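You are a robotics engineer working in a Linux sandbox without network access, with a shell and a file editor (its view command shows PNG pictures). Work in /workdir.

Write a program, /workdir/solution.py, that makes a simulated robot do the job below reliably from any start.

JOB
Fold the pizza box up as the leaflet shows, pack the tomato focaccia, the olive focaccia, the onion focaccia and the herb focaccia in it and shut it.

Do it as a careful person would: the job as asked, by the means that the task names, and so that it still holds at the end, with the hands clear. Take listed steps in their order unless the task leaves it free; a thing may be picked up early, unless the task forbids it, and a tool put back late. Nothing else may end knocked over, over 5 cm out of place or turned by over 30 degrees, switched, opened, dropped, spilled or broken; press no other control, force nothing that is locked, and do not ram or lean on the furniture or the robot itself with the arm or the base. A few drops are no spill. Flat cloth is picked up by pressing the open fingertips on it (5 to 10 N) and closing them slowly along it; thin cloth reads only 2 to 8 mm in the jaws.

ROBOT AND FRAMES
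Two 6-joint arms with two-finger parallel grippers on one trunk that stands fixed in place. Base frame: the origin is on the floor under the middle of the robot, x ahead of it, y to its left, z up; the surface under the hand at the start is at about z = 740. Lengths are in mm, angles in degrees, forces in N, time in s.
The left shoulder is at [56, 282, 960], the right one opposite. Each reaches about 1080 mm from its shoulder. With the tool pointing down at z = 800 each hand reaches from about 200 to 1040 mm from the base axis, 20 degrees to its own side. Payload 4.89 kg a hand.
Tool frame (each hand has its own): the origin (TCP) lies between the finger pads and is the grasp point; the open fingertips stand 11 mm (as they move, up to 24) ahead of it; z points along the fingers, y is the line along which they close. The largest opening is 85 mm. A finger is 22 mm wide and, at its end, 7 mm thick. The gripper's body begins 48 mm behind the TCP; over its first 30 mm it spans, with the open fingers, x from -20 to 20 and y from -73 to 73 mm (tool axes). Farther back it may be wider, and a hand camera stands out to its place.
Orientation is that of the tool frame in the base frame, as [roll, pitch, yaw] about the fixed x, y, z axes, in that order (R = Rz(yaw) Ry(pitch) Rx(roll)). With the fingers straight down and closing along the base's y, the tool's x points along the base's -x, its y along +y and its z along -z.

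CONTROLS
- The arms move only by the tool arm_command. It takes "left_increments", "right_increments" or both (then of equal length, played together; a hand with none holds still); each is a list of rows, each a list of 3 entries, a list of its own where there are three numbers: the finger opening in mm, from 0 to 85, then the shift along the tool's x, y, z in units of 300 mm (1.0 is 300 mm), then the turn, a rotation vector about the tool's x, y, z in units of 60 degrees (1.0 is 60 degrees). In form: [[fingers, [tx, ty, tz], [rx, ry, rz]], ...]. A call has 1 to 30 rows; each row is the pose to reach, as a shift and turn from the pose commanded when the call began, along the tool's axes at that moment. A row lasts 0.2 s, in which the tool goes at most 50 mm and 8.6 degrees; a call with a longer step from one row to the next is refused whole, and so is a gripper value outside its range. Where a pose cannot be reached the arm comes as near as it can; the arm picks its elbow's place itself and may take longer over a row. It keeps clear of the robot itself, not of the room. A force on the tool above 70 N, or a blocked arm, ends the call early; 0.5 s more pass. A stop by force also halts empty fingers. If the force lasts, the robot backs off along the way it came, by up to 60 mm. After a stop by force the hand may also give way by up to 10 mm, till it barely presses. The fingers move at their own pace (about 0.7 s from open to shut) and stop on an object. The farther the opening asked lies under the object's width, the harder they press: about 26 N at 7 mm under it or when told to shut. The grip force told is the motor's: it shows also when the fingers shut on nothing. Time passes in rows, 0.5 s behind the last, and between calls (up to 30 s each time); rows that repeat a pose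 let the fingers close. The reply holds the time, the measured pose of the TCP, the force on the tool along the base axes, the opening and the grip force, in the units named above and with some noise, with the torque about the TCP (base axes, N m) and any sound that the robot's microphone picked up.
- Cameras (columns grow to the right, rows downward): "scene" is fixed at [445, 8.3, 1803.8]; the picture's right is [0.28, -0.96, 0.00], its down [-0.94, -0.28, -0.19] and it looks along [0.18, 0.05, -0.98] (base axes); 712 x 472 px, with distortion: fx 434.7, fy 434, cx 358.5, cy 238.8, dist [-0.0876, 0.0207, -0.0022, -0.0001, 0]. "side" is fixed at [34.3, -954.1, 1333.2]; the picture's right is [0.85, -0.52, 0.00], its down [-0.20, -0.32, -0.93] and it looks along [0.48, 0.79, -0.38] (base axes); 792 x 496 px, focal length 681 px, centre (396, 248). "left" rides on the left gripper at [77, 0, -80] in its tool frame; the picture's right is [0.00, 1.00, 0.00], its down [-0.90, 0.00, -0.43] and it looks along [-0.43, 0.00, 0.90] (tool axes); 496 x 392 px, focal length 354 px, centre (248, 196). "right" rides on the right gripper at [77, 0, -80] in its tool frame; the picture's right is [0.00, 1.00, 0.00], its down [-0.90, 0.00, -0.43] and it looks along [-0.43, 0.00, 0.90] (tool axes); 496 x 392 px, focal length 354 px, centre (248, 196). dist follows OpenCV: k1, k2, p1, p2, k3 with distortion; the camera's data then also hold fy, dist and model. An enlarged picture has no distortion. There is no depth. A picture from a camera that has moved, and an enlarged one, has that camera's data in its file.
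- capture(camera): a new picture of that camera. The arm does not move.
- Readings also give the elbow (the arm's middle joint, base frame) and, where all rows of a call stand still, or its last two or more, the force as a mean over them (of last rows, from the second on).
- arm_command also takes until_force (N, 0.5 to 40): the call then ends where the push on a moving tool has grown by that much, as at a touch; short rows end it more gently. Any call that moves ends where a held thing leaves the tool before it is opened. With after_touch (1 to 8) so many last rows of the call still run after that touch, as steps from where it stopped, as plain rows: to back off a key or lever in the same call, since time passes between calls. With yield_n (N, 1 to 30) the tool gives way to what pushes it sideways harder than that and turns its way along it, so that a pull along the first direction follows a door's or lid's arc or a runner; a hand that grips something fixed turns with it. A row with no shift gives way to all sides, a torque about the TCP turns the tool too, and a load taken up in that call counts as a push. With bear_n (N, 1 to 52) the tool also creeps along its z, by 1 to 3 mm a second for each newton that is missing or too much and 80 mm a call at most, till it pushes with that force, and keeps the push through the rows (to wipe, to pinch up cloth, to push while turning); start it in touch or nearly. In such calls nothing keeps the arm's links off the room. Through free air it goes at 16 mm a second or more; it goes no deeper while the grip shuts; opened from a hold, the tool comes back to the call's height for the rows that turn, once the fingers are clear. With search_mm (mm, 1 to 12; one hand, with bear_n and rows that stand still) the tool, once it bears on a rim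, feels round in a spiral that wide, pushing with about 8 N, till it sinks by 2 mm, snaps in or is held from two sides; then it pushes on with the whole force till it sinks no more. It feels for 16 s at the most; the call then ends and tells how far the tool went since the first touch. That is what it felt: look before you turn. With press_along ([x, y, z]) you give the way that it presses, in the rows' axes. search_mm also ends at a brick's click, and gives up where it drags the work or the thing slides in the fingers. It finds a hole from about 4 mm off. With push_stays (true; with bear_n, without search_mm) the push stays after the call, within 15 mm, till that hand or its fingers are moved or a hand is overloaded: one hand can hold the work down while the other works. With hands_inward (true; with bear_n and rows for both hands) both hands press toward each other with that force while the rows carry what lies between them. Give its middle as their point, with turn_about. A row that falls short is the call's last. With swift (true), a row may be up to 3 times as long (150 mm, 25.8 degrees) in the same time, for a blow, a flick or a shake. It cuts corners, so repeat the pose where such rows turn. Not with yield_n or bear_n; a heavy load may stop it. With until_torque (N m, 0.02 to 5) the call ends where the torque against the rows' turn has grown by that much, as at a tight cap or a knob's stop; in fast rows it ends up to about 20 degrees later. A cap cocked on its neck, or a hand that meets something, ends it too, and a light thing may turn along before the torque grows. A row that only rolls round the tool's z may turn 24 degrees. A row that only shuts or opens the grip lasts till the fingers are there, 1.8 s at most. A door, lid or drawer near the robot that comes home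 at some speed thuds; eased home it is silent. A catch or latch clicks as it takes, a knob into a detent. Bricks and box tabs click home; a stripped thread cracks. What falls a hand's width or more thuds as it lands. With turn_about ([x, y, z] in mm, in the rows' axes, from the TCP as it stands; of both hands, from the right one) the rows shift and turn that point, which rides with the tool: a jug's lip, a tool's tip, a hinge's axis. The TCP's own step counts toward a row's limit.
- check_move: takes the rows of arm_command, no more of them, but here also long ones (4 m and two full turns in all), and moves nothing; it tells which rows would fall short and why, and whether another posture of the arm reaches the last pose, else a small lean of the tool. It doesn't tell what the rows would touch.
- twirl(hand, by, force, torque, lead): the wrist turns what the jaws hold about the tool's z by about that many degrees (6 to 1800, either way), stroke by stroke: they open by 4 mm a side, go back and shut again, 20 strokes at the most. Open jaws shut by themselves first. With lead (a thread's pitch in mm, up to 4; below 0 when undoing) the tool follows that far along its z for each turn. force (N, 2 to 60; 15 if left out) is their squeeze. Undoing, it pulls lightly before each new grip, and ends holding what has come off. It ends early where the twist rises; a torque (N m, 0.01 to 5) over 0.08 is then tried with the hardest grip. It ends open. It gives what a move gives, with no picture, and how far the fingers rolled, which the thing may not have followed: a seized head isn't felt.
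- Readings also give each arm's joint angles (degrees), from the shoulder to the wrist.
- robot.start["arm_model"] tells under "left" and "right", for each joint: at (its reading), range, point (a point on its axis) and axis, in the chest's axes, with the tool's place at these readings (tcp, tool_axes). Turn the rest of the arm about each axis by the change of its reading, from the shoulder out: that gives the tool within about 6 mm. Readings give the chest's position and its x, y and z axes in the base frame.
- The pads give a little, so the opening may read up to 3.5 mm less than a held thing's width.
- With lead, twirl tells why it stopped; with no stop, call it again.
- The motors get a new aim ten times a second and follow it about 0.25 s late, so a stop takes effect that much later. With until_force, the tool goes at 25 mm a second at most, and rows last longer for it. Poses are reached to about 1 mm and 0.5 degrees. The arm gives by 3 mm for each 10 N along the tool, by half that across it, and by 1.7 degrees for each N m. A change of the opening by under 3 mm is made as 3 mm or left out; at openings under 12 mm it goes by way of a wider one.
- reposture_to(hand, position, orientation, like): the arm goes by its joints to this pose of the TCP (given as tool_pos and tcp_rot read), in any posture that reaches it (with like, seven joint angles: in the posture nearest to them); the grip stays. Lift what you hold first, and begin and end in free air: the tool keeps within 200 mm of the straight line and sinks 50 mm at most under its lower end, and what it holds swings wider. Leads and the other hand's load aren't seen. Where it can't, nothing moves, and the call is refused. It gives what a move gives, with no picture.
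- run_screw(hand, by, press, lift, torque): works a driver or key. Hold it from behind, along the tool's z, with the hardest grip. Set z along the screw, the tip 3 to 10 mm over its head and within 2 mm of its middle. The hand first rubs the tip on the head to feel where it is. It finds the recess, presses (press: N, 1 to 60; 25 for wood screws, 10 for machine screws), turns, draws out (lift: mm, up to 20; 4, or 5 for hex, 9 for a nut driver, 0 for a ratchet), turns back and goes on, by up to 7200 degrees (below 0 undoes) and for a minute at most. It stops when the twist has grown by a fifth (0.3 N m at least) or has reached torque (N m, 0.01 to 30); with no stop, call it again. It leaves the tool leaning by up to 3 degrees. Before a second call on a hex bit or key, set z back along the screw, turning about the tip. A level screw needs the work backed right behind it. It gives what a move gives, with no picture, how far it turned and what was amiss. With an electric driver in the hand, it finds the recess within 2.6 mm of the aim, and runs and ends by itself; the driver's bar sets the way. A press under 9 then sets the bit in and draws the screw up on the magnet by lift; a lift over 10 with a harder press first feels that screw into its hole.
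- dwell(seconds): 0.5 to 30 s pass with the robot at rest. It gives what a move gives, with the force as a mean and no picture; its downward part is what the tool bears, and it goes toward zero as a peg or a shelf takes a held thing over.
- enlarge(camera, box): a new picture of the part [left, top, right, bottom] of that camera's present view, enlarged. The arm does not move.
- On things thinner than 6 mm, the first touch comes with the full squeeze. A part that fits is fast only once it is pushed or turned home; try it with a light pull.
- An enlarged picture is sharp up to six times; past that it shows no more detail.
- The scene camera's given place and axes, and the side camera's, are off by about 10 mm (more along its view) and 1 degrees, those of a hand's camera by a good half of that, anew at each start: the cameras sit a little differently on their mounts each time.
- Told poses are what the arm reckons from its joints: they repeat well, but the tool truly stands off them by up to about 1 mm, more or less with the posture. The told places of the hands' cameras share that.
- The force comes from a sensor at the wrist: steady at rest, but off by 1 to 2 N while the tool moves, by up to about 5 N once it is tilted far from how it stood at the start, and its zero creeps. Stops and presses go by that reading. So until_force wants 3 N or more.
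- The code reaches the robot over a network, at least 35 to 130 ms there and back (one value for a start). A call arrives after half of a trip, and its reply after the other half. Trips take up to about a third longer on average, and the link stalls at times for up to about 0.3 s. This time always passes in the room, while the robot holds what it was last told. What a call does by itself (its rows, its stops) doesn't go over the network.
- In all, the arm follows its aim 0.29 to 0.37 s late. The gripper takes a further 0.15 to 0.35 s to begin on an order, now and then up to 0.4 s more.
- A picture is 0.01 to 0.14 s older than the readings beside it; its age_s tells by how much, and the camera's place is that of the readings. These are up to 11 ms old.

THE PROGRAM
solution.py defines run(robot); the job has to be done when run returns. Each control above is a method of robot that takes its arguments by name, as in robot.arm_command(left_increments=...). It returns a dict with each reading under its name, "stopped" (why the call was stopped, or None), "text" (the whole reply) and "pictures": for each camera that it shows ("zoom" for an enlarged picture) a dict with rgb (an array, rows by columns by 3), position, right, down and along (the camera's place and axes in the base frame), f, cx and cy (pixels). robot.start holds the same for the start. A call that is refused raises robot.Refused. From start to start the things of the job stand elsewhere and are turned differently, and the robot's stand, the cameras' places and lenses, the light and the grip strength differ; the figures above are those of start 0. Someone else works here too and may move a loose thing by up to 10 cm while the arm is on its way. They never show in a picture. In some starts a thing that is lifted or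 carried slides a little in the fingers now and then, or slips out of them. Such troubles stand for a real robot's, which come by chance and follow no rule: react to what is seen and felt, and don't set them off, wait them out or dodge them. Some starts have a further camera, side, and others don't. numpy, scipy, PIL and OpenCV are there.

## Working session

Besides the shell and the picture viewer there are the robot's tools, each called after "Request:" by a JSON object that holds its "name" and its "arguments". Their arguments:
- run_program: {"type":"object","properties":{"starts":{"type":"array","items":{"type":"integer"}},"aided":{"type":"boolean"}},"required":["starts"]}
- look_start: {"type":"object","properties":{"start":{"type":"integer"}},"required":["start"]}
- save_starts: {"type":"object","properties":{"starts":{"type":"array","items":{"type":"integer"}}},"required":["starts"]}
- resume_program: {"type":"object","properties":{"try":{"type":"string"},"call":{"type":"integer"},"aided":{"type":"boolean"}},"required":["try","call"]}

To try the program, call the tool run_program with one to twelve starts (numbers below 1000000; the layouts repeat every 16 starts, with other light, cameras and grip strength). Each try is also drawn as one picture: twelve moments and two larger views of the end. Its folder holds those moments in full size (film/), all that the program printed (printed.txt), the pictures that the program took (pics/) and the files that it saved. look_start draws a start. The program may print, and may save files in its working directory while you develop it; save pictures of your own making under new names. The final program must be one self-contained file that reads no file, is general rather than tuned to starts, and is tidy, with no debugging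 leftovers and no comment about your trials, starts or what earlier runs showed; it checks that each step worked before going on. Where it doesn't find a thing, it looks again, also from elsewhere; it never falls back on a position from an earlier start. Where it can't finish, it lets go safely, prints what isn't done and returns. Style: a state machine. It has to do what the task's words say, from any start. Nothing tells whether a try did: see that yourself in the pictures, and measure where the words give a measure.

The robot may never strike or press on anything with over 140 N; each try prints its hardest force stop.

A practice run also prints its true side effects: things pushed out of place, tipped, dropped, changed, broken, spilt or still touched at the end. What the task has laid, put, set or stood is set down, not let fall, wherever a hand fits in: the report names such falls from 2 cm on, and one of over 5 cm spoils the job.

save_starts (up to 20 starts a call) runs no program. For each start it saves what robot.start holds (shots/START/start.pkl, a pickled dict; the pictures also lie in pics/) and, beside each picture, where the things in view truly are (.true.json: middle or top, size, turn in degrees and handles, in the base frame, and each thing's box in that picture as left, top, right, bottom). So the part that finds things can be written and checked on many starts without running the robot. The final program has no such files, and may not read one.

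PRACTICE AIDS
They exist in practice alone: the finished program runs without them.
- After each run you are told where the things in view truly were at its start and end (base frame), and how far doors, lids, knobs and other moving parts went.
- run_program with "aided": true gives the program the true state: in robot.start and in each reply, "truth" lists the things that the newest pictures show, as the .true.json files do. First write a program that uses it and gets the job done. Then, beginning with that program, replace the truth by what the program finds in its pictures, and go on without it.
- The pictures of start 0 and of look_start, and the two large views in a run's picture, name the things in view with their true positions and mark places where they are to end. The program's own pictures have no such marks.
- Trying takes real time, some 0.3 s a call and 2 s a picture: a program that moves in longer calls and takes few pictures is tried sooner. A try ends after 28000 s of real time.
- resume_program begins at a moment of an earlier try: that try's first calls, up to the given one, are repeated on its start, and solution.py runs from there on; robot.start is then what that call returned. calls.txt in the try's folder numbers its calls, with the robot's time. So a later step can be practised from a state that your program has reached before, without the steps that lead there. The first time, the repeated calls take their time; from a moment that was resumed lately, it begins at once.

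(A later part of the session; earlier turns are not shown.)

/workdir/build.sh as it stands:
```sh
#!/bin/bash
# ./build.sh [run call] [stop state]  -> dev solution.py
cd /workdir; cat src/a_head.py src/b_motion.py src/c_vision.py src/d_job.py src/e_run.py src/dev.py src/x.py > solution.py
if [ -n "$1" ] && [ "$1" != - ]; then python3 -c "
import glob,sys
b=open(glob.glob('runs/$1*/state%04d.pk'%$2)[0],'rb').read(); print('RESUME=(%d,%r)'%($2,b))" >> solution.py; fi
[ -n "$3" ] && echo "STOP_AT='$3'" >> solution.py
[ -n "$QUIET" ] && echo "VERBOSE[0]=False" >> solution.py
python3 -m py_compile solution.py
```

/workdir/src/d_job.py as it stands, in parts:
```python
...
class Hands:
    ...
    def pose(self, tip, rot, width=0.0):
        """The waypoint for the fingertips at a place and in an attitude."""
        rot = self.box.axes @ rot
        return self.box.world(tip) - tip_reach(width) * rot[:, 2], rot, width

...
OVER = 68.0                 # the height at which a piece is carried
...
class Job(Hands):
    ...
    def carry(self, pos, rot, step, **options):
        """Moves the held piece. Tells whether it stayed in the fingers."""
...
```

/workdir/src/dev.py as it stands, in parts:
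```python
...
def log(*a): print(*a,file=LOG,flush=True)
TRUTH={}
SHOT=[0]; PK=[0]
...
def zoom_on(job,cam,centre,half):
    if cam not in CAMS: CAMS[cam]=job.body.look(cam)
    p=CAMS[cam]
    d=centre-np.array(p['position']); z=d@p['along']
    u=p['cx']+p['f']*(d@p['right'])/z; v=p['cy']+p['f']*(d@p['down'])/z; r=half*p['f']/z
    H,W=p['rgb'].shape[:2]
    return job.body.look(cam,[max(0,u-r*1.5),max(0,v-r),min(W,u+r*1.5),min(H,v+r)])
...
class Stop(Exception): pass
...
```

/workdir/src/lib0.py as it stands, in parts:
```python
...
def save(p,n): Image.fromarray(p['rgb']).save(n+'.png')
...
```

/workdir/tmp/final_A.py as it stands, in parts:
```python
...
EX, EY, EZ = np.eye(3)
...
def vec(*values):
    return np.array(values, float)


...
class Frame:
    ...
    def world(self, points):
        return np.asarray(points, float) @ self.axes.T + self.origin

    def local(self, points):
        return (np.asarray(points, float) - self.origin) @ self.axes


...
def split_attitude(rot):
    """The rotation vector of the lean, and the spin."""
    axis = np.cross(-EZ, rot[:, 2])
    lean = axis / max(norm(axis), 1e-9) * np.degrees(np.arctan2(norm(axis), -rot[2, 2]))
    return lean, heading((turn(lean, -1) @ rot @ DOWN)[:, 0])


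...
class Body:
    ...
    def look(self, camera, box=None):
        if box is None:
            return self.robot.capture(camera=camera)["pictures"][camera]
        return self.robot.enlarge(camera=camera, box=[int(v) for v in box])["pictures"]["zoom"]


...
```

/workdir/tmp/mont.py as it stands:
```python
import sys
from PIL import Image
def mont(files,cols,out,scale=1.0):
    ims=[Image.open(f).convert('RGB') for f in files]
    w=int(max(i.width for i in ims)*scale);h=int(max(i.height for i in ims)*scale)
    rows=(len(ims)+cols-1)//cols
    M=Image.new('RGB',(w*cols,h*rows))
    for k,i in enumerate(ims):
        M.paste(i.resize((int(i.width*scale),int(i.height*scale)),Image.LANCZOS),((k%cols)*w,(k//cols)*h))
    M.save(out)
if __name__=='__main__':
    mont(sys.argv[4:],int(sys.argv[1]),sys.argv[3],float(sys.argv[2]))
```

View /workdir/tmp/end084.png

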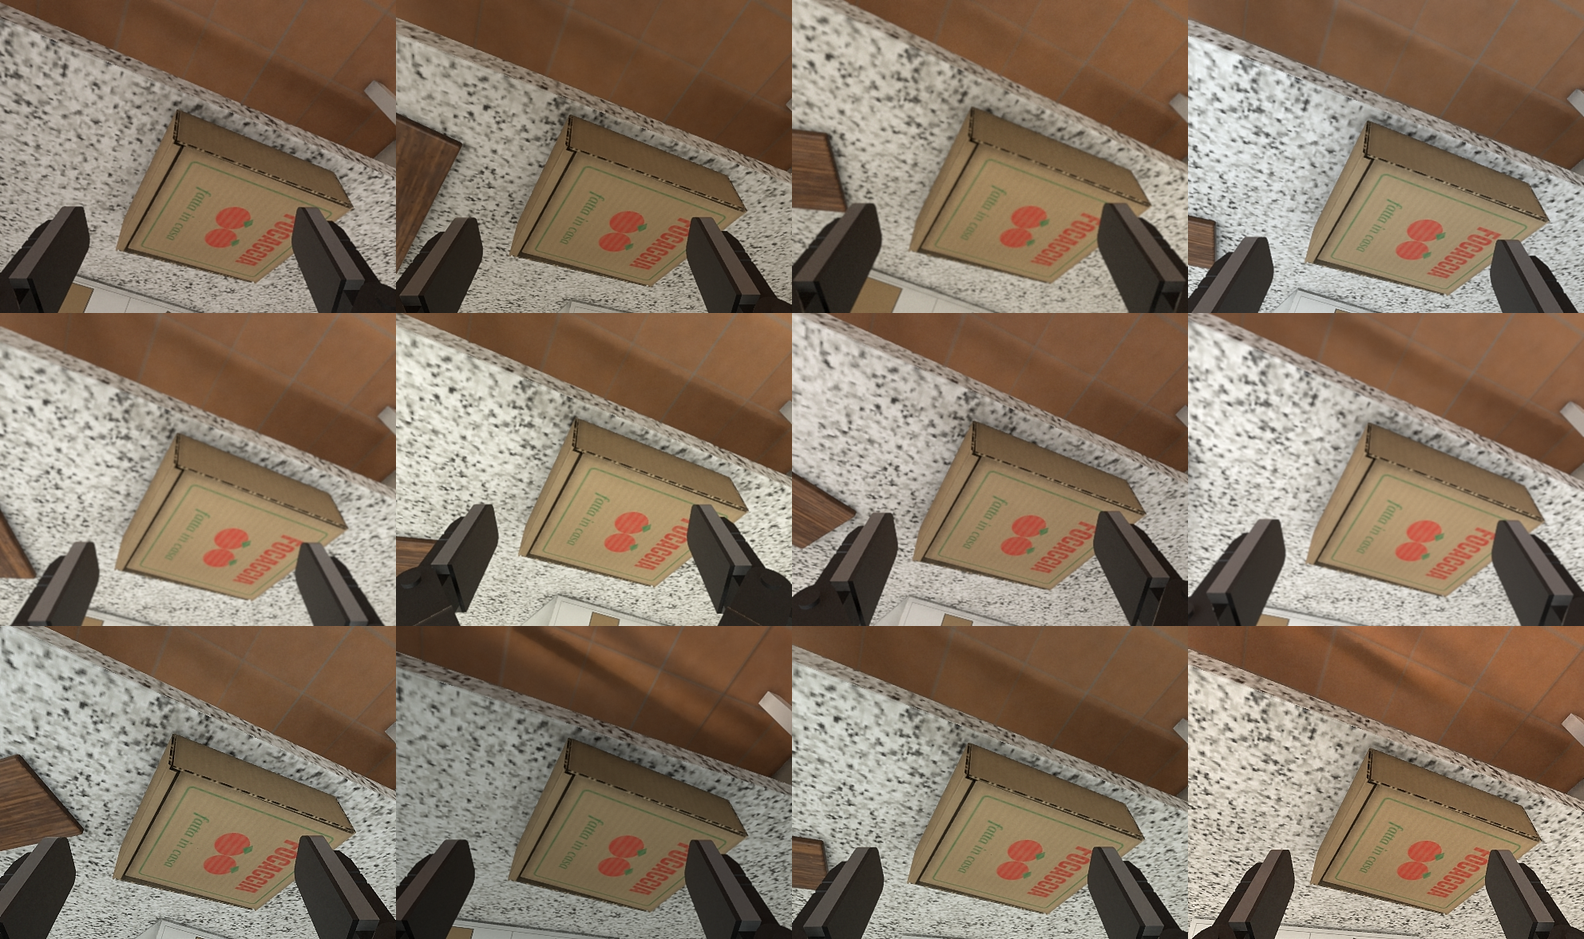

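View /workdir/tmp/pack084.png

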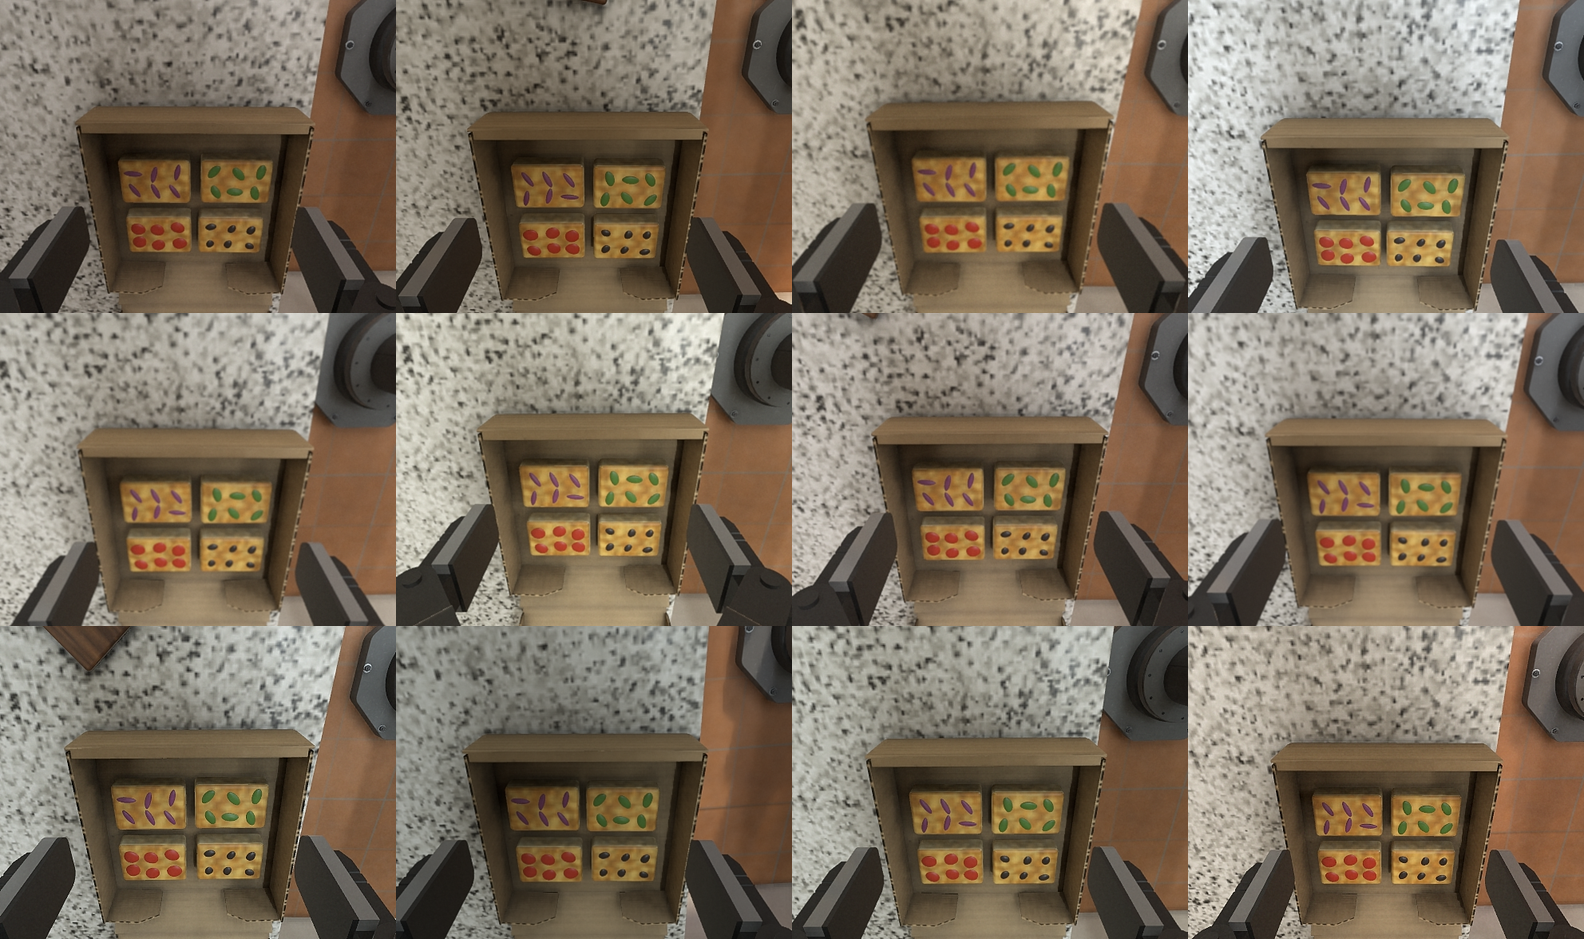

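```bash
cd /workdir && ls runs/084_start5157/pics/*.png | sed 's/.*\///' | tr '\n' ' '; echo; for d in runs/084*; do echo $d $(ls $d/pics/*left.png | wc -l) $(ls $d/pics/*right.png | wc -l) $(ls $d/pics/*scene.png | wc -l); done; python3 tmp/mont.py 6 0.52 tmp/m5157.png $(ls runs/084_start5157/pics/*.png | tail -26 | head -24)
```

```text
000_left.png 000_right.png 000_scene.png 000_side.png 003_scene.png 005_right.png 008_right.png 010_right.png 015_left.png 018_left.png 020_left.png 021_scene.png 024_left.png 025_scene.png 030_scene.png 038_left.png 039_scene.png 044_scene.png 051_left.png 052_scene.png 071_left.png 072_scene.png 082_left.png 102_left.png 121_left.png 124_left.png 135_left.png 146_left.png 156_right.png 167_right.png 178_right.png 181_right.png 198_right.png 233_right.png 238_left.png 239_scene.png 243_scene.png 249_left.png 250_scene.png 258_left.png 275_left.png 290_left.png 306_left.png 315_left.png 328_left.png 332_right.png 336_scene.png 339_right.png 342_right.png 363_right.png 371_right.png 374_right.png 377_right.png 398_right.png 406_right.png 409_right.png 413_right.png 433_right.png 442_right.png 445_right.png 448_right.png 468_right.png 473_right.png 476_right.png 480_scene.png 483_right.png 493_right.png 507_right.png 529_right.png 536_right.png 
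runs/084_start5004 21 30 11
runs/084_start5021 20 31 10
runs/084_start5038 21 31 11
runs/084_start5055 21 30 11
runs/084_start5072 21 32 11
runs/084_start5089 21 29 11
runs/084_start5106 23 30 15
runs/084_start5123 21 29 11
runs/084_start5140 20 31 10
runs/084_start5157 22 33 14
runs/084_start5174 24 29 14
runs/084_start5191 21 30 11
```

View /workdir/tmp/m5157.png

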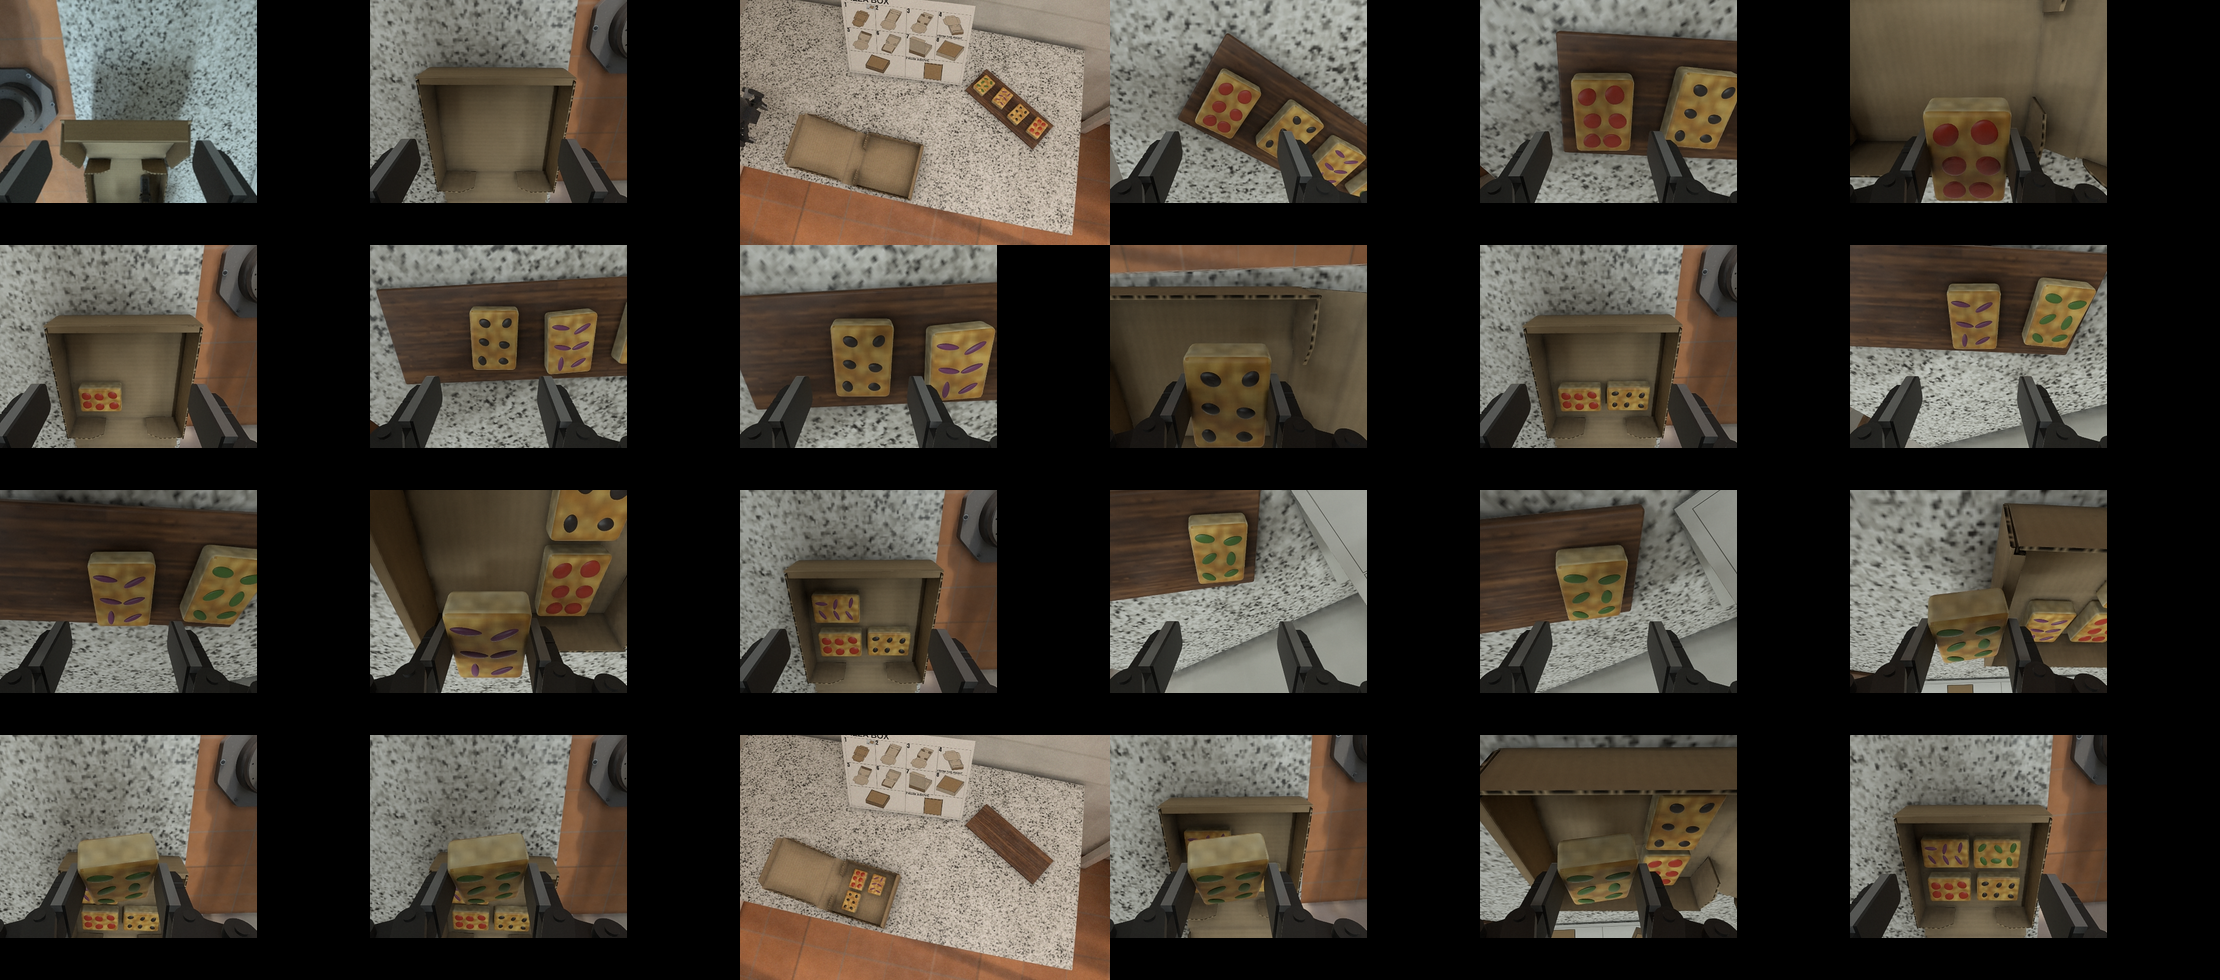

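```bash
cd /workdir && grep -n "" runs/080_start4885/log.txt | sed -n '/find_piece/,$p' | tail -48 | cut -c1-220; ls runs/080_start4885/*.pk | tail -12; for d in runs/*; do s=${d##*start}; if [ $((s % 16)) = 5 ]; then echo $d; fi; done; cat src/dev.py | head -120; cat src/x_main.py
```

```text
121: #357 pcs36 herb [1036.4 -175.3  750. ] 144 onion [1000.6 -246.6  750. ] 150
122:== pick_piece @357 t=716
123: #360 pcs37 herb [1035.8 -175.   750. ] 144 onion [1000.2 -246.5  750. ] 150
124: #363 gripped 45.5 2.2 |  | R [ 323.1 -330.3   14.8] F [-0.6 -1.4  0.2]
125: #369 feel 1.6 |  | R [ 323.1 -330.3   14.8] F [-0.1 -1.7  0.5]
126:== put_piece @369 t=732
127: #378 feel 1.4 |  | R [ 38.6 -28.1  67.4] F [-0.7 -2.  -0.7]
128: #380 held38 onion slide 1.5
129: #382 set True 45.5 2.0 |  | R [ 38.7 -28.2   8.7] F [ 0.3 -0.8 -0.2]
130:== check_packing @384 t=754
131: #388 see39 171 0.87 moved [ 0.4 -0.4] -0.0 | 
132: #388 pcs40 onion [723.9  60.9 741.5] 178 tomato [726.6 127.6 741.5] 179 olive [647.3 126.2 741.5] 178
133:== find_piece @388 t=759
134: #391 pcs41 herb [1036.2 -174.3  750. ] 144
135:== pick_piece @391 t=765
136: #394 pcs42 herb [1035.4 -173.9  750. ] 144
137: #397 gripped 46.2 3.1 |  | R [ 357.6 -256.3   22.3] F [-0.6 -2.2 -0.5]
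138: #403 feel 2.9 |  | R [ 357.6 -256.3   22.3] F [-0.4 -1.8  0.4]
139:== put_piece @403 t=781
140: #412 feel 2.2 |  | R [-38.9 -27.5  68.2] F [-0.6 -1.7 -0.2]
141: #414 held43 herb slide 1.5
142:   STOP stopped in row 3 (right hand): the force on the tool changed by as much as was asked; the commanded pose now l
143: TROUBLE the hand with the focaccia was stopped: stopped in row 3 (right hand): the force on the tool changed by as much as was a ['put_piece:1411', 'bring:1407', 'carry:1387']
144: #416 trouble |  | R [-39.1 -27.7  57.5] F [-0.8 -2.6 -1.1]
145:== check_packing @417 t=800
146: #420 see44 6 0.04 moved [17.8 80.9] -8.9 | 
147: #423 see45 71 0.45 moved [ 9.9 45.5] 0.0 | 
148: #427 moved? 0.6 0.2 [ 12. 100.   0.] |  |
149: #430 see46 125 0.84 moved [-4.5 -9.8] 2.0 | 
150: #430 pcs47
151:== put_piece @430 t=821
152: #438 feel 1.4 |  | R [-38.6 -27.8  68. ] F [-0.6 -2.4 -0.4]
153: #440 held48 tomato slide 6.0
154: #442 set True 45.5 1.8 |  | R [-43.8 -28.1  15.1] F [ 0.  -1.6 -0.1]
155:== check_packing @444 t=841
156: #448 see49 173 0.91 moved [ 0.2 -0.1] -0.1 | 
157: #448 pcs50 onion [728.9 148.7 741.5] 175 herb [647.8 155.1 741.5] 175 tomato [735.  215.1 741.5] 175 olive [656.  220.8 741.5] 175
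158:== shut @448 t=847
159: #456 half |  | L [ 0.3 69.9 76.3] F [ 1.3 -0.8  2. ]
160:== tuck @457 t=874
161: #459 low |  | L [ 0.3 60.5 53.8] F [0.9 0.9 1. ] R [   0.3 -149.4   80.9] F [ 1.1  0.8 -0.4]
162: #460 tucked |  | L [ 0.3 61.6 54.1] F [0.  3.5 0.2] R [  0.5 -85.   66.4] F [-0.3 -3.6  0.1]
163: #461 entered |  | L [ 1.1 61.2 48.1] F [-0.2  4.1  7.1] R [  0.4 -88.   54.5] F [ 1.1 -2.9 -1.1]
164: #464 down |  | L [ 0.2 59.5 30.2] F [ 0.8 -0.9  2.4] R [   0.1 -159.4  110. ] F [ 0.8  0.9 -0.8]
165: #468 flap 88.0 |  | L [ 0.1 59.6 30.2] F [ 0.1 -0.6  1.9]
166:== check_lid @469 t=904
167: #475 see51 245 0.95 moved [ 0.4 -0.2] -0.1 BW=86 LID=98 | 
168: #475 end True |  |
runs/080_start4885/state0357.pk
runs/080_start4885/state0369.pk
runs/080_start4885/state0384.pk
runs/080_start4885/state0388.pk
runs/080_start4885/state0391.pk
runs/080_start4885/state0403.pk
runs/080_start4885/state0417.pk
runs/080_start4885/state0430.pk
runs/080_start4885/state0444.pk
runs/080_start4885/state0448.pk
runs/080_start4885/state0457.pk
runs/080_start4885/state0469.pk
runs/054_start5
runs/062_start1669
runs/074_start3365
runs/079_start3365
runs/080_start4885
runs/081_start4885
runs/084_start5157
from PIL import Image
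import pickle,traceback,time
np.set_printoptions(precision=1,suppress=True,linewidth=200)
LOG=open('log.txt','w')
def log(*a): print(*a,file=LOG,flush=True)
TRUTH={}
SHOT=[0]; PK=[0]
VERBOSE=[True]
class Spy:
    def __init__(s,r): s.r=r; s.start=r.start; s.n=0; s.Refused=r.Refused; s.t=0; s.aided='truth' in r.start; s.take(r.start)
    def take(s,r):
        for t in r.get('truth',[]) or []: TRUTH[t['name']]=t
        s.t=r.get('t',s.t)
        if r.get('heard'): log('   HEARD',r['heard'])
        for l in r.get('text','').split('\n'):
            if 'short' in l: log('   TEXT',l[:160])
        if r.get('stopped'): log('   STOP',r['stopped'][:110])
    def __getattr__(s,n):
        f=getattr(s.r,n)
        def g(*a,**k):
            r=f(*a,**k); s.n+=1; s.take(r); return r
        return g
ABBR={'left side':'nS','right side':'fS','left back ear':'nB','right back ear':'fB','left front ear':'nF','right front ear':'fF','front wall':'FW','wall top':'WT','inner wall':'IW','left lid wing':'nW','right lid wing':'fW','lid flap':'FL','back wall':'BW','lid':'LID'}
MINE={('side',-1):'nS',('side',1):'fS',('back ear',-1):'nB',('back ear',1):'fB',('front ear',-1):'nF',('front ear',1):'fF','front wall':'FW','wall top':'WT','inner wall':'IW',('wing',-1):'nW',('wing',1):'fW','flap':'FL','back wall':'BW','lid':'LID'}
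SEEN={}
def true_box():
    b=TRUTH['pizza box']; c=np.array(b['centre'])
    return Frame((c[0],c[1],740),b['yaw'])
def true_angles(): return {ABBR[k[10:]]:t['now'] for k,t in TRUTH.items() if 'now' in t}
def changes():
    ch={k:v for k,v in true_angles().items() if abs(v-SEEN.get(k,0))>1.5}; SEEN.update(ch)
    return ' '.join(f'{k}={v:.0f}' for k,v in ch.items())
CAMS={}
FOCUS=[vec(0,-60,40),110]
def zoom_on(job,cam,centre,half):
    if cam not in CAMS: CAMS[cam]=job.body.look(cam)
    p=CAMS[cam]
    d=centre-np.array(p['position']); z=d@p['along']
    u=p['cx']+p['f']*(d@p['right'])/z; v=p['cy']+p['f']*(d@p['down'])/z; r=half*p['f']/z
    H,W=p['rgb'].shape[:2]
    return job.body.look(cam,[max(0,u-r*1.5),max(0,v-r),min(W,u+r*1.5),min(H,v+r)])
def dbg(job,*a,shot=False):
    R=job.body.robot; n=R.n
    if shot and VERBOSE[0]:
        p=zoom_on(job,'side',job.box.world(FOCUS[0]),FOCUS[1]); Image.fromarray(p['rgb']).save(f'shot{SHOT[0]:02d}.png'); SHOT[0]+=1
    if R.aided and VERBOSE[0]: job.body.look('side')
    hs=[]
    for arm in(job.left,job.right):
        if not arm.holding and job.tip(arm)[2]<125: hs+=[arm.side[0].upper(),job.tip(arm),'F',arm.force@job.box.axes]
    log(f' #{n}',*[round(x,1) if isinstance(x,float) else x for x in a],'|',changes(),'|',*hs)
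def dump(tag,**k):
    pickle.dump(dict(truth=dict(TRUTH),**k),open(f'{PK[0]:02d}_{tag}.pkl','wb')); PK[0]+=1; return PK[0]-1
def side_of(job,view): return min((job.left,job.right),key=lambda a:norm(a.pos-view.picture['position'])).side
def dbg_see(job,view,box,angles,loose,count,share):
    R=job.body.robot; n=R.n
    k=dump('see',pic=view.picture,mount=view.mount,white=job.whites.get(side_of(job,view)),box=(job.box.origin,job.box.yaw),angles=job.angles,loose=loose)
    e=[]
    if R.aided:
        tb=true_box(); e=['err',(box.origin-tb.origin)[:2],round(box.yaw-tb.yaw,1)]
    T=true_angles()
    log(f' #{n} see{k}',count,round(share,2),'moved',job.box.local(box.origin)[:2],round(box.yaw-job.box.yaw,1),*e,*[f'{MINE[x]}={angles[x]:.0f}'+(f'({T.get(MINE[x],0):.0f})' if R.aided else '') for x in loose],'|',changes())
def dbg_cal(job,views,mounts,box,share):
    dump('cal',pics={s:[v.picture for v in views[s]] for s in views},box=(job.box.origin,job.box.yaw))
    log(' cal',mounts,box.origin,round(box.yaw,1),round(share,2),*([TRUTH['pizza box']['centre'],TRUTH['pizza box']['yaw']] if job.body.robot.aided else []))
def dbg_pieces(job,view,seen):
    k=dump('pcs',pic=view.picture,mount=view.mount,white=job.whites.get(side_of(job,view)),box=(job.box.origin,job.box.yaw),angles=job.angles); o=[]
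    for n,p in seen.items():
        t=TRUTH.get(f'{n} focaccia')
        o+=[n+'~'*(not p.exact),p.origin,round(p.yaw)]+(['err',p.origin+[0,0,10.5]-t['centre'],round(wrap(p.yaw-t['yaw'],180)),'tilt',t['tilt'],';'] if t else [])
    log(f' #{job.body.robot.n} pcs{k}',*o)
def dbg_held(job,view,expected,slide):
    k=dump('held',pic=view.picture,mount=view.mount,white=job.whites.get('right'),box=(job.box.origin,job.box.yaw),angles=job.angles,expected=expected)
    t=TRUTH.get(f'{job.wanted()} focaccia')
    log(f' #{job.body.robot.n} held{k}',job.wanted(),'slide',None if slide is None else round(slide,1),*(['true',job.box.axes.T@(np.array(t['centre'])-[0,0,10.5]-expected),'tilt',t['tilt']] if t and job.body.robot.aided else []))
def dbg_end(job):
    for tip,rot in((vec(0,-93,166),attitude(90)),(vec(-230,0,60),attitude(0,35,0)),(vec(0,-230,60),attitude(90,35,90))):
        job.travel(job.right,tip,rot,85.0); job.body.move(job.right,job.pose(tip,rot,85.0)); v=job.view(job.right)
        dump('end',pic=v.picture,mount=v.mount,white=job.whites.get('right'),box=(job.box.origin,job.box.yaw),angles=job.angles)
    dbg(job,'end',shot=True); job.rise(job.right,200)
def snapshot(job,state):
    d={k:v for k,v in job.__dict__.items() if k not in('body','left','right') and not callable(v)}
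    def pack(v):
        if isinstance(v,Piece): return ('P',v.origin,v.yaw,v.exact)
        if isinstance(v,Frame): return ('F',v.origin,v.yaw)
        if isinstance(v,dict): return {k:pack(x) for k,x in v.items()}
        if isinstance(v,Grasp): return ('G',*v)
        if isinstance(v,tuple): return tuple(map(pack,v))
        return v
    n=job.body.robot.n+OFFSET[0]
    pickle.dump((state.__name__,pack(d),job.body.clicks,[(a.aim_width,a.holding) for a in(job.left,job.right)]),open(f'state{n:04d}.pk','wb'))
    log(f'== {state.__name__} @{n} t={job.body.robot.t:.0f}')
OFFSET=[0]
def restore(job,blob):
    name,d,job.body.clicks,arms=pickle.loads(blob)
    def un(v):
        if isinstance(v,tuple) and len(v)==3 and isinstance(v[0],str) and v[0]=='F': return Frame(v[1],v[2])
        if isinstance(v,tuple) and len(v)==4 and isinstance(v[0],str) and v[0]=='P': return Piece(*v[1:])
        if isinstance(v,tuple) and len(v)==5 and isinstance(v[0],str) and v[0]=='G': return Grasp(*v[1:])
        if isinstance(v,dict): return {k:un(x) for k,x in v.items()}
        if isinstance(v,tuple): return tuple(map(un,v))
        return v
    job.__dict__.update(un(d)); job.visits=Counter(job.visits); job.packed=set(job.packed)
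    for a,(w,h) in zip((job.left,job.right),arms): a.aim_width,a.holding=w,h
    return getattr(job,name)
RESUME=None; STOP_AT=None
class Stop(Exception): pass
def dbg_state(job,state):
    snapshot(job,state)
    if state.__name__==STOP_AT: raise Stop()
def dbg_trouble(job,t):
    tb=traceback.extract_tb(t.__traceback__)
    log(' TROUBLE',str(t)[:120],[f'{f.name}:{f.lineno}' for f in tb[1:]]); dbg(job,'trouble',shot=True)
    if HALT[0]: raise Stop()
HALT=[False]
final_run=run; RealJob=Job
def PATCH(job): pass
def Job(robot):
    job=RealJob(robot)
    if RESUME: OFFSET[0]=RESUME[0]; job.survey=restore(job,RESUME[1]); PATCH(job)
    return job
def run(robot):
    try: final_run(Spy(robot))
    except Stop: log('stopped')
    except Exception: log(traceback.format_exc()[-900:])
```

```bash
cd /workdir && cat src/x_main.py; cp src/x_main.py src/x.py && cat >> src/x.py <<'E'

def PATCH(job):
    def tell(tag):
        job.body.look('right'); 
        p=zoom_on(job,'side',job.box.world(vec(-39,-80,50)),110); Image.fromarray(p['rgb']).save(f'shot{SHOT[0]:02d}.png'); SHOT[0]+=1
        job.body.look('scene')
        h=TRUTH['herb focaccia']
        log(tag,'tip',job.tip(job.right),'box',job.box.local(TRUTH['pizza box']['centre']),TRUTH['pizza box']['yaw'],'herb',job.box.local(h['centre']),'tilt',h['tilt'],'F',job.right.force)
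    def bring(slot,rot):
        arm, tip = job.right, job.tip(job.right)
        log('lean',job.carried.lean,'pick rot',split_attitude(arm.aim_rot))
        tell('start')
        legs = [(arm.aim_pos + (OVER - tip[2]) * EZ, arm.aim_rot, 15)]
        for y, step in [(-140, 30),(-120,20),(-100,20),(-80,20),(-55,20),(slot[1], 20)]:
            legs.append((*job.pose(vec(slot[0], y, OVER), rot, arm.aim_width)[:2], step))
        for leg in legs:
            job.carry(*leg); tell('leg')
        raise Stop()
    job.bring=bring
E
./build.sh 080_start4885 403 && echo ok
```

```text
final_run=run; RealJob=Job
def PATCH(job): pass
def Job(robot):
    job=RealJob(robot)
    if RESUME: OFFSET[0]=RESUME[0]; job.survey=restore(job,RESUME[1]); PATCH(job)
    return job
def run(robot):
    try: final_run(Spy(robot))
    except Stop: log('stopped')
    except Exception: log(traceback.format_exc()[-900:])
ok
```

Request:
{"name": "resume_program", "arguments": {"try": "080_start4885", "call": 403, "aided": true}}

```text
start 4885: the program ran to its end; ended at 796 s after 32 calls; force stops 0; side effects: focaccia is still touched; picture: runs/085_start4885/film.png
truly, at the start (base frame, mm): pizza box middle [792.0, 42.0, 741.0], turned -5.0 degrees; tomato focaccia middle [918.0, -383.0, 760.0], turned -30.0 degrees; pizza box inside top [793.0, 43.0, 743.0], turned -5.0 degrees; olive focaccia middle [954.0, -312.0, 760.0], turned -36.0 degrees; onion focaccia middle [1004.0, -249.0, 760.0], turned -30.0 degrees; herb focaccia middle [1040.0, -177.0, 760.0], turned -36.0 degrees; pizza box left side middle [677.0, 52.0, 741.0], turned to 0.0 degrees (shut 90.0, open 0.0); pizza box left back ear middle [688.0, 172.0, 741.0], turned to 0.0 degrees (shut 90.0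, open 0.0); pizza box left front ear middle [667.0, -70.0, 741.0], turned to -0.0 degrees (shut 90.0, open 0.0); pizza box left lid wing middle [708.0, 290.0, 741.0], turned to 0.0 degrees (shut 90.0, open 0.0); pizza box back wall middle [803.0, 162.0, 741.0], turned to -0.0 degrees (shut 90.0, open 0.0); pizza box front wall middle [782.0, -79.0, 741.0], turned to -0.0 degrees (shut 90.0, open 0.0); pizza box wall top middle [780.0, -106.0, 741.0], turned to -0.0 degrees (shut 90.0, open 0.0); pizza box inner wall middle [777.0, -133.0, 741.0], turned to 0.0 degrees (shut 90.0, open 0.0); pizza box lid middle [813.0, 277.0, 741.0], turned to 0.0 degrees (shut 90.0, open 0.0); pizza box right side middle [908.0, 32.0, 741.0], turned to 0.0 degrees (shut 90.0, open 0.0)
truly, at the end (base frame, mm): pizza box middle [693.0, 177.0, 741.0], turned -4.0 degrees; tomato focaccia middle [736.0, 212.0, 753.0], turned -4.0 degrees; pizza box inside top [693.0, 178.0, 743.0], turned -4.0 degrees; olive focaccia middle [657.0, 216.0, 753.0], turned -4.0 degrees; onion focaccia middle [731.0, 145.0, 753.0], turned -4.0 degrees; herb focaccia middle [649.0, 61.0, 805.0], turned -3.0 degrees; pizza box wall top middle [687.0, 83.0, 790.0], turned to 86.4 degrees (shut 90.0, open 0.0); pizza box left front ear middle [624.0, 87.0, 766.0], turned to 89.6 degrees (shut 90.0, open 0.0); pizza box front wall middle [687.0, 80.0, 766.0], turned to 89.4 degrees (shut 90.0, open 0.0); pizza box inner wall middle [687.0, 87.0, 766.0], turned to 92.7 degrees (shut 90.0, open 0.0); pizza box lid flap middle [711.0, 462.0, 892.0], turned to 59.4 degrees (shut 90.0, open 0.0); pizza box left side middle [601.0, 182.0, 766.0], turned to 89.0 degrees (shut 90.0, open 0.0); pizza box left lid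 wing middle [619.0, 385.0, 838.0], turned to 89.3 degrees (shut 90.0, open 0.0); pizza box right side middle [785.0, 171.0, 766.0], turned to 89.0 degrees (shut 90.0, open 0.0); pizza box lid middle [706.0, 388.0, 821.0], turned to -0.9 degrees (shut 90.0, open 0.0); pizza box right lid wing middle [792.0, 374.0, 838.0], turned to 93.1 degrees (shut 90.0, open 0.0)
truly, parts that move: pizza box left side turns from 90 (shut) to 0 (open) degrees: 0 at the start, 0 to 89 on the way, 89 at the end; pizza box left back ear turns from 90 (shut) to 0 (open) degrees: 0 at the start, 0 to 87.9 on the way, 87.9 at the end; pizza box left front ear turns from 90 (shut) to 0 (open) degrees: -0 at the start, -0 to 89.6 on the way, 89.6 at the end; pizza box left lid wing turns from 90 (shut) to 0 (open) degrees: 0 at the start, 0 to 89.3 on the way, 89.3 at the end; pizza box back wall turns from 90 (shut) to 0 (open) degrees: -0 at the start, -0 to 35.4 on the way, 35.4 at the end; pizza box front wall turns from 90 (shut) to 0 (open) degrees: -0 at the start, -0 to 89.4 on the way, 89.4 at the end; pizza box wall top turns from 90 (shut) to 0 (open) degrees: -0 at the start, -0 to 86.4 on the way, 86.4 at the end; pizza box inner wall turns from 90 (shut) to 0 (open) degrees: 0 at the start, 0 to 92.7 on the way, 92.7 at the end
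```

```bash
cd /workdir && cat runs/085_start4885/log.txt | cut -c1-220; python3 tmp/mont.py 4 0.55 tmp/m.png runs/085_start4885/shot*.png
```

```text
== put_piece @403 t=781
lean 25.0 pick rot (array([ -6.7, -26. ,   0. ]), -35.59788013350856)
start tip [ 357.3 -256.5   22.2] box [ 1.2 -0.2  1. ] -1.0 herb [ 360.3 -259.3   20. ] tilt 0 F [-0.4 -0.4  1.4]
leg tip [ 357.5 -256.3   67.9] box [ 1.2 -0.2  1. ] -1.0 herb [ 360.3 -259.3   65. ] tilt 4 F [-0.5  0.5 -0.1]
leg tip [ -39.  -139.7   68.6] box [ 1.2 -0.2  1. ] -1.0 herb [ -35.1 -140.9   66. ] tilt 9 F [-0.1  0.4  0.1]
leg tip [ -38.9 -119.2   68.6] box [ 1.2 -0.2  1. ] -1.0 herb [ -35.5 -119.9   66. ] tilt 9 F [-0.6 -0.1  0.5]
leg tip [ -39.1 -100.1   68.1] box [ 1.9 15.8  1. ] -2.0 herb [ -34.9 -100.9   65. ] tilt 8 F [ 0.2 -0.9  0.7]
leg tip [-38.6 -80.   68. ] box [ 3.5 35.9  1. ] -2.0 herb [-35.3 -80.9  65. ] tilt 8 F [ 0.3 -0.5  1. ]
leg tip [-39.  -55.7  67.8] box [ 5.  60.9  1. ] -3.0 herb [-34.7 -55.9  65. ] tilt 8 F [-0.4 -0.3  1.1]
leg tip [-38.9 -28.   67.9] box [ 6.5 87.9  1. ] -4.0 herb [-35.3 -28.9  65. ] tilt 7 F [-0.4 -1.4  0.6]
stopped
```

View /workdir/tmp/m.png

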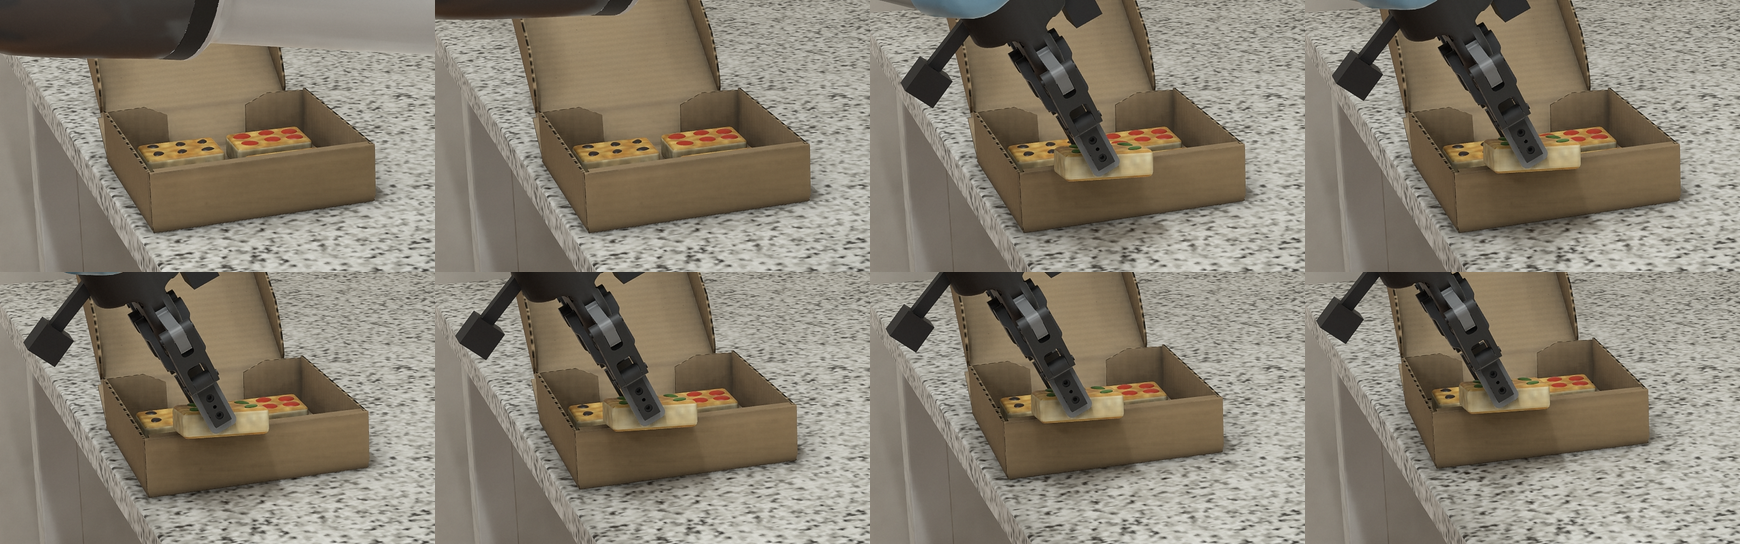

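```bash
cd /workdir; grep -h "held.*tilt" runs/0[5-7]*/log.txt | awk '{print $NF}' | sort -n | uniq -c; grep -l "slipped" runs/*/printed.txt; grep -n "OVER" src/*.py
```

```text
     94 0
      9 1
      3 2
      2 3
      1 5
      1 7
      1 9
runs/067_start1635/printed.txt
runs/070_start31/printed.txt
runs/074_start3315/printed.txt
src/d_job.py:302:FRONT, COVER = ["front wall", "wall top"], ["back wall", "lid"]
src/d_job.py:308:OVER = 68.0                 # the height at which a piece is carried
src/d_job.py:356:            for names in [loose] if loose in (FRONT, COVER) else [[name] for name in loose]:
src/d_job.py:733:        legs = [(arm.aim_pos + (OVER - tip[2]) * EZ, arm.aim_rot, 15)]
src/d_job.py:735:            legs.append((*self.pose(vec(slot[0], y, OVER), rot, arm.aim_width)[:2], step))
src/d_job.py:781:        self.angles.update({name: 90 for name in COVER + WINGS + ["flap"]})
src/d_job.py:795:        self.see(self.right, -100, COVER, 166, -140, attitude(25, 15, 25))
src/x.py:23:        legs = [(arm.aim_pos + (OVER - tip[2]) * EZ, arm.aim_rot, 15)]
src/x.py:25:            legs.append((*job.pose(vec(slot[0], y, OVER), rot, arm.aim_width)[:2], step))
```

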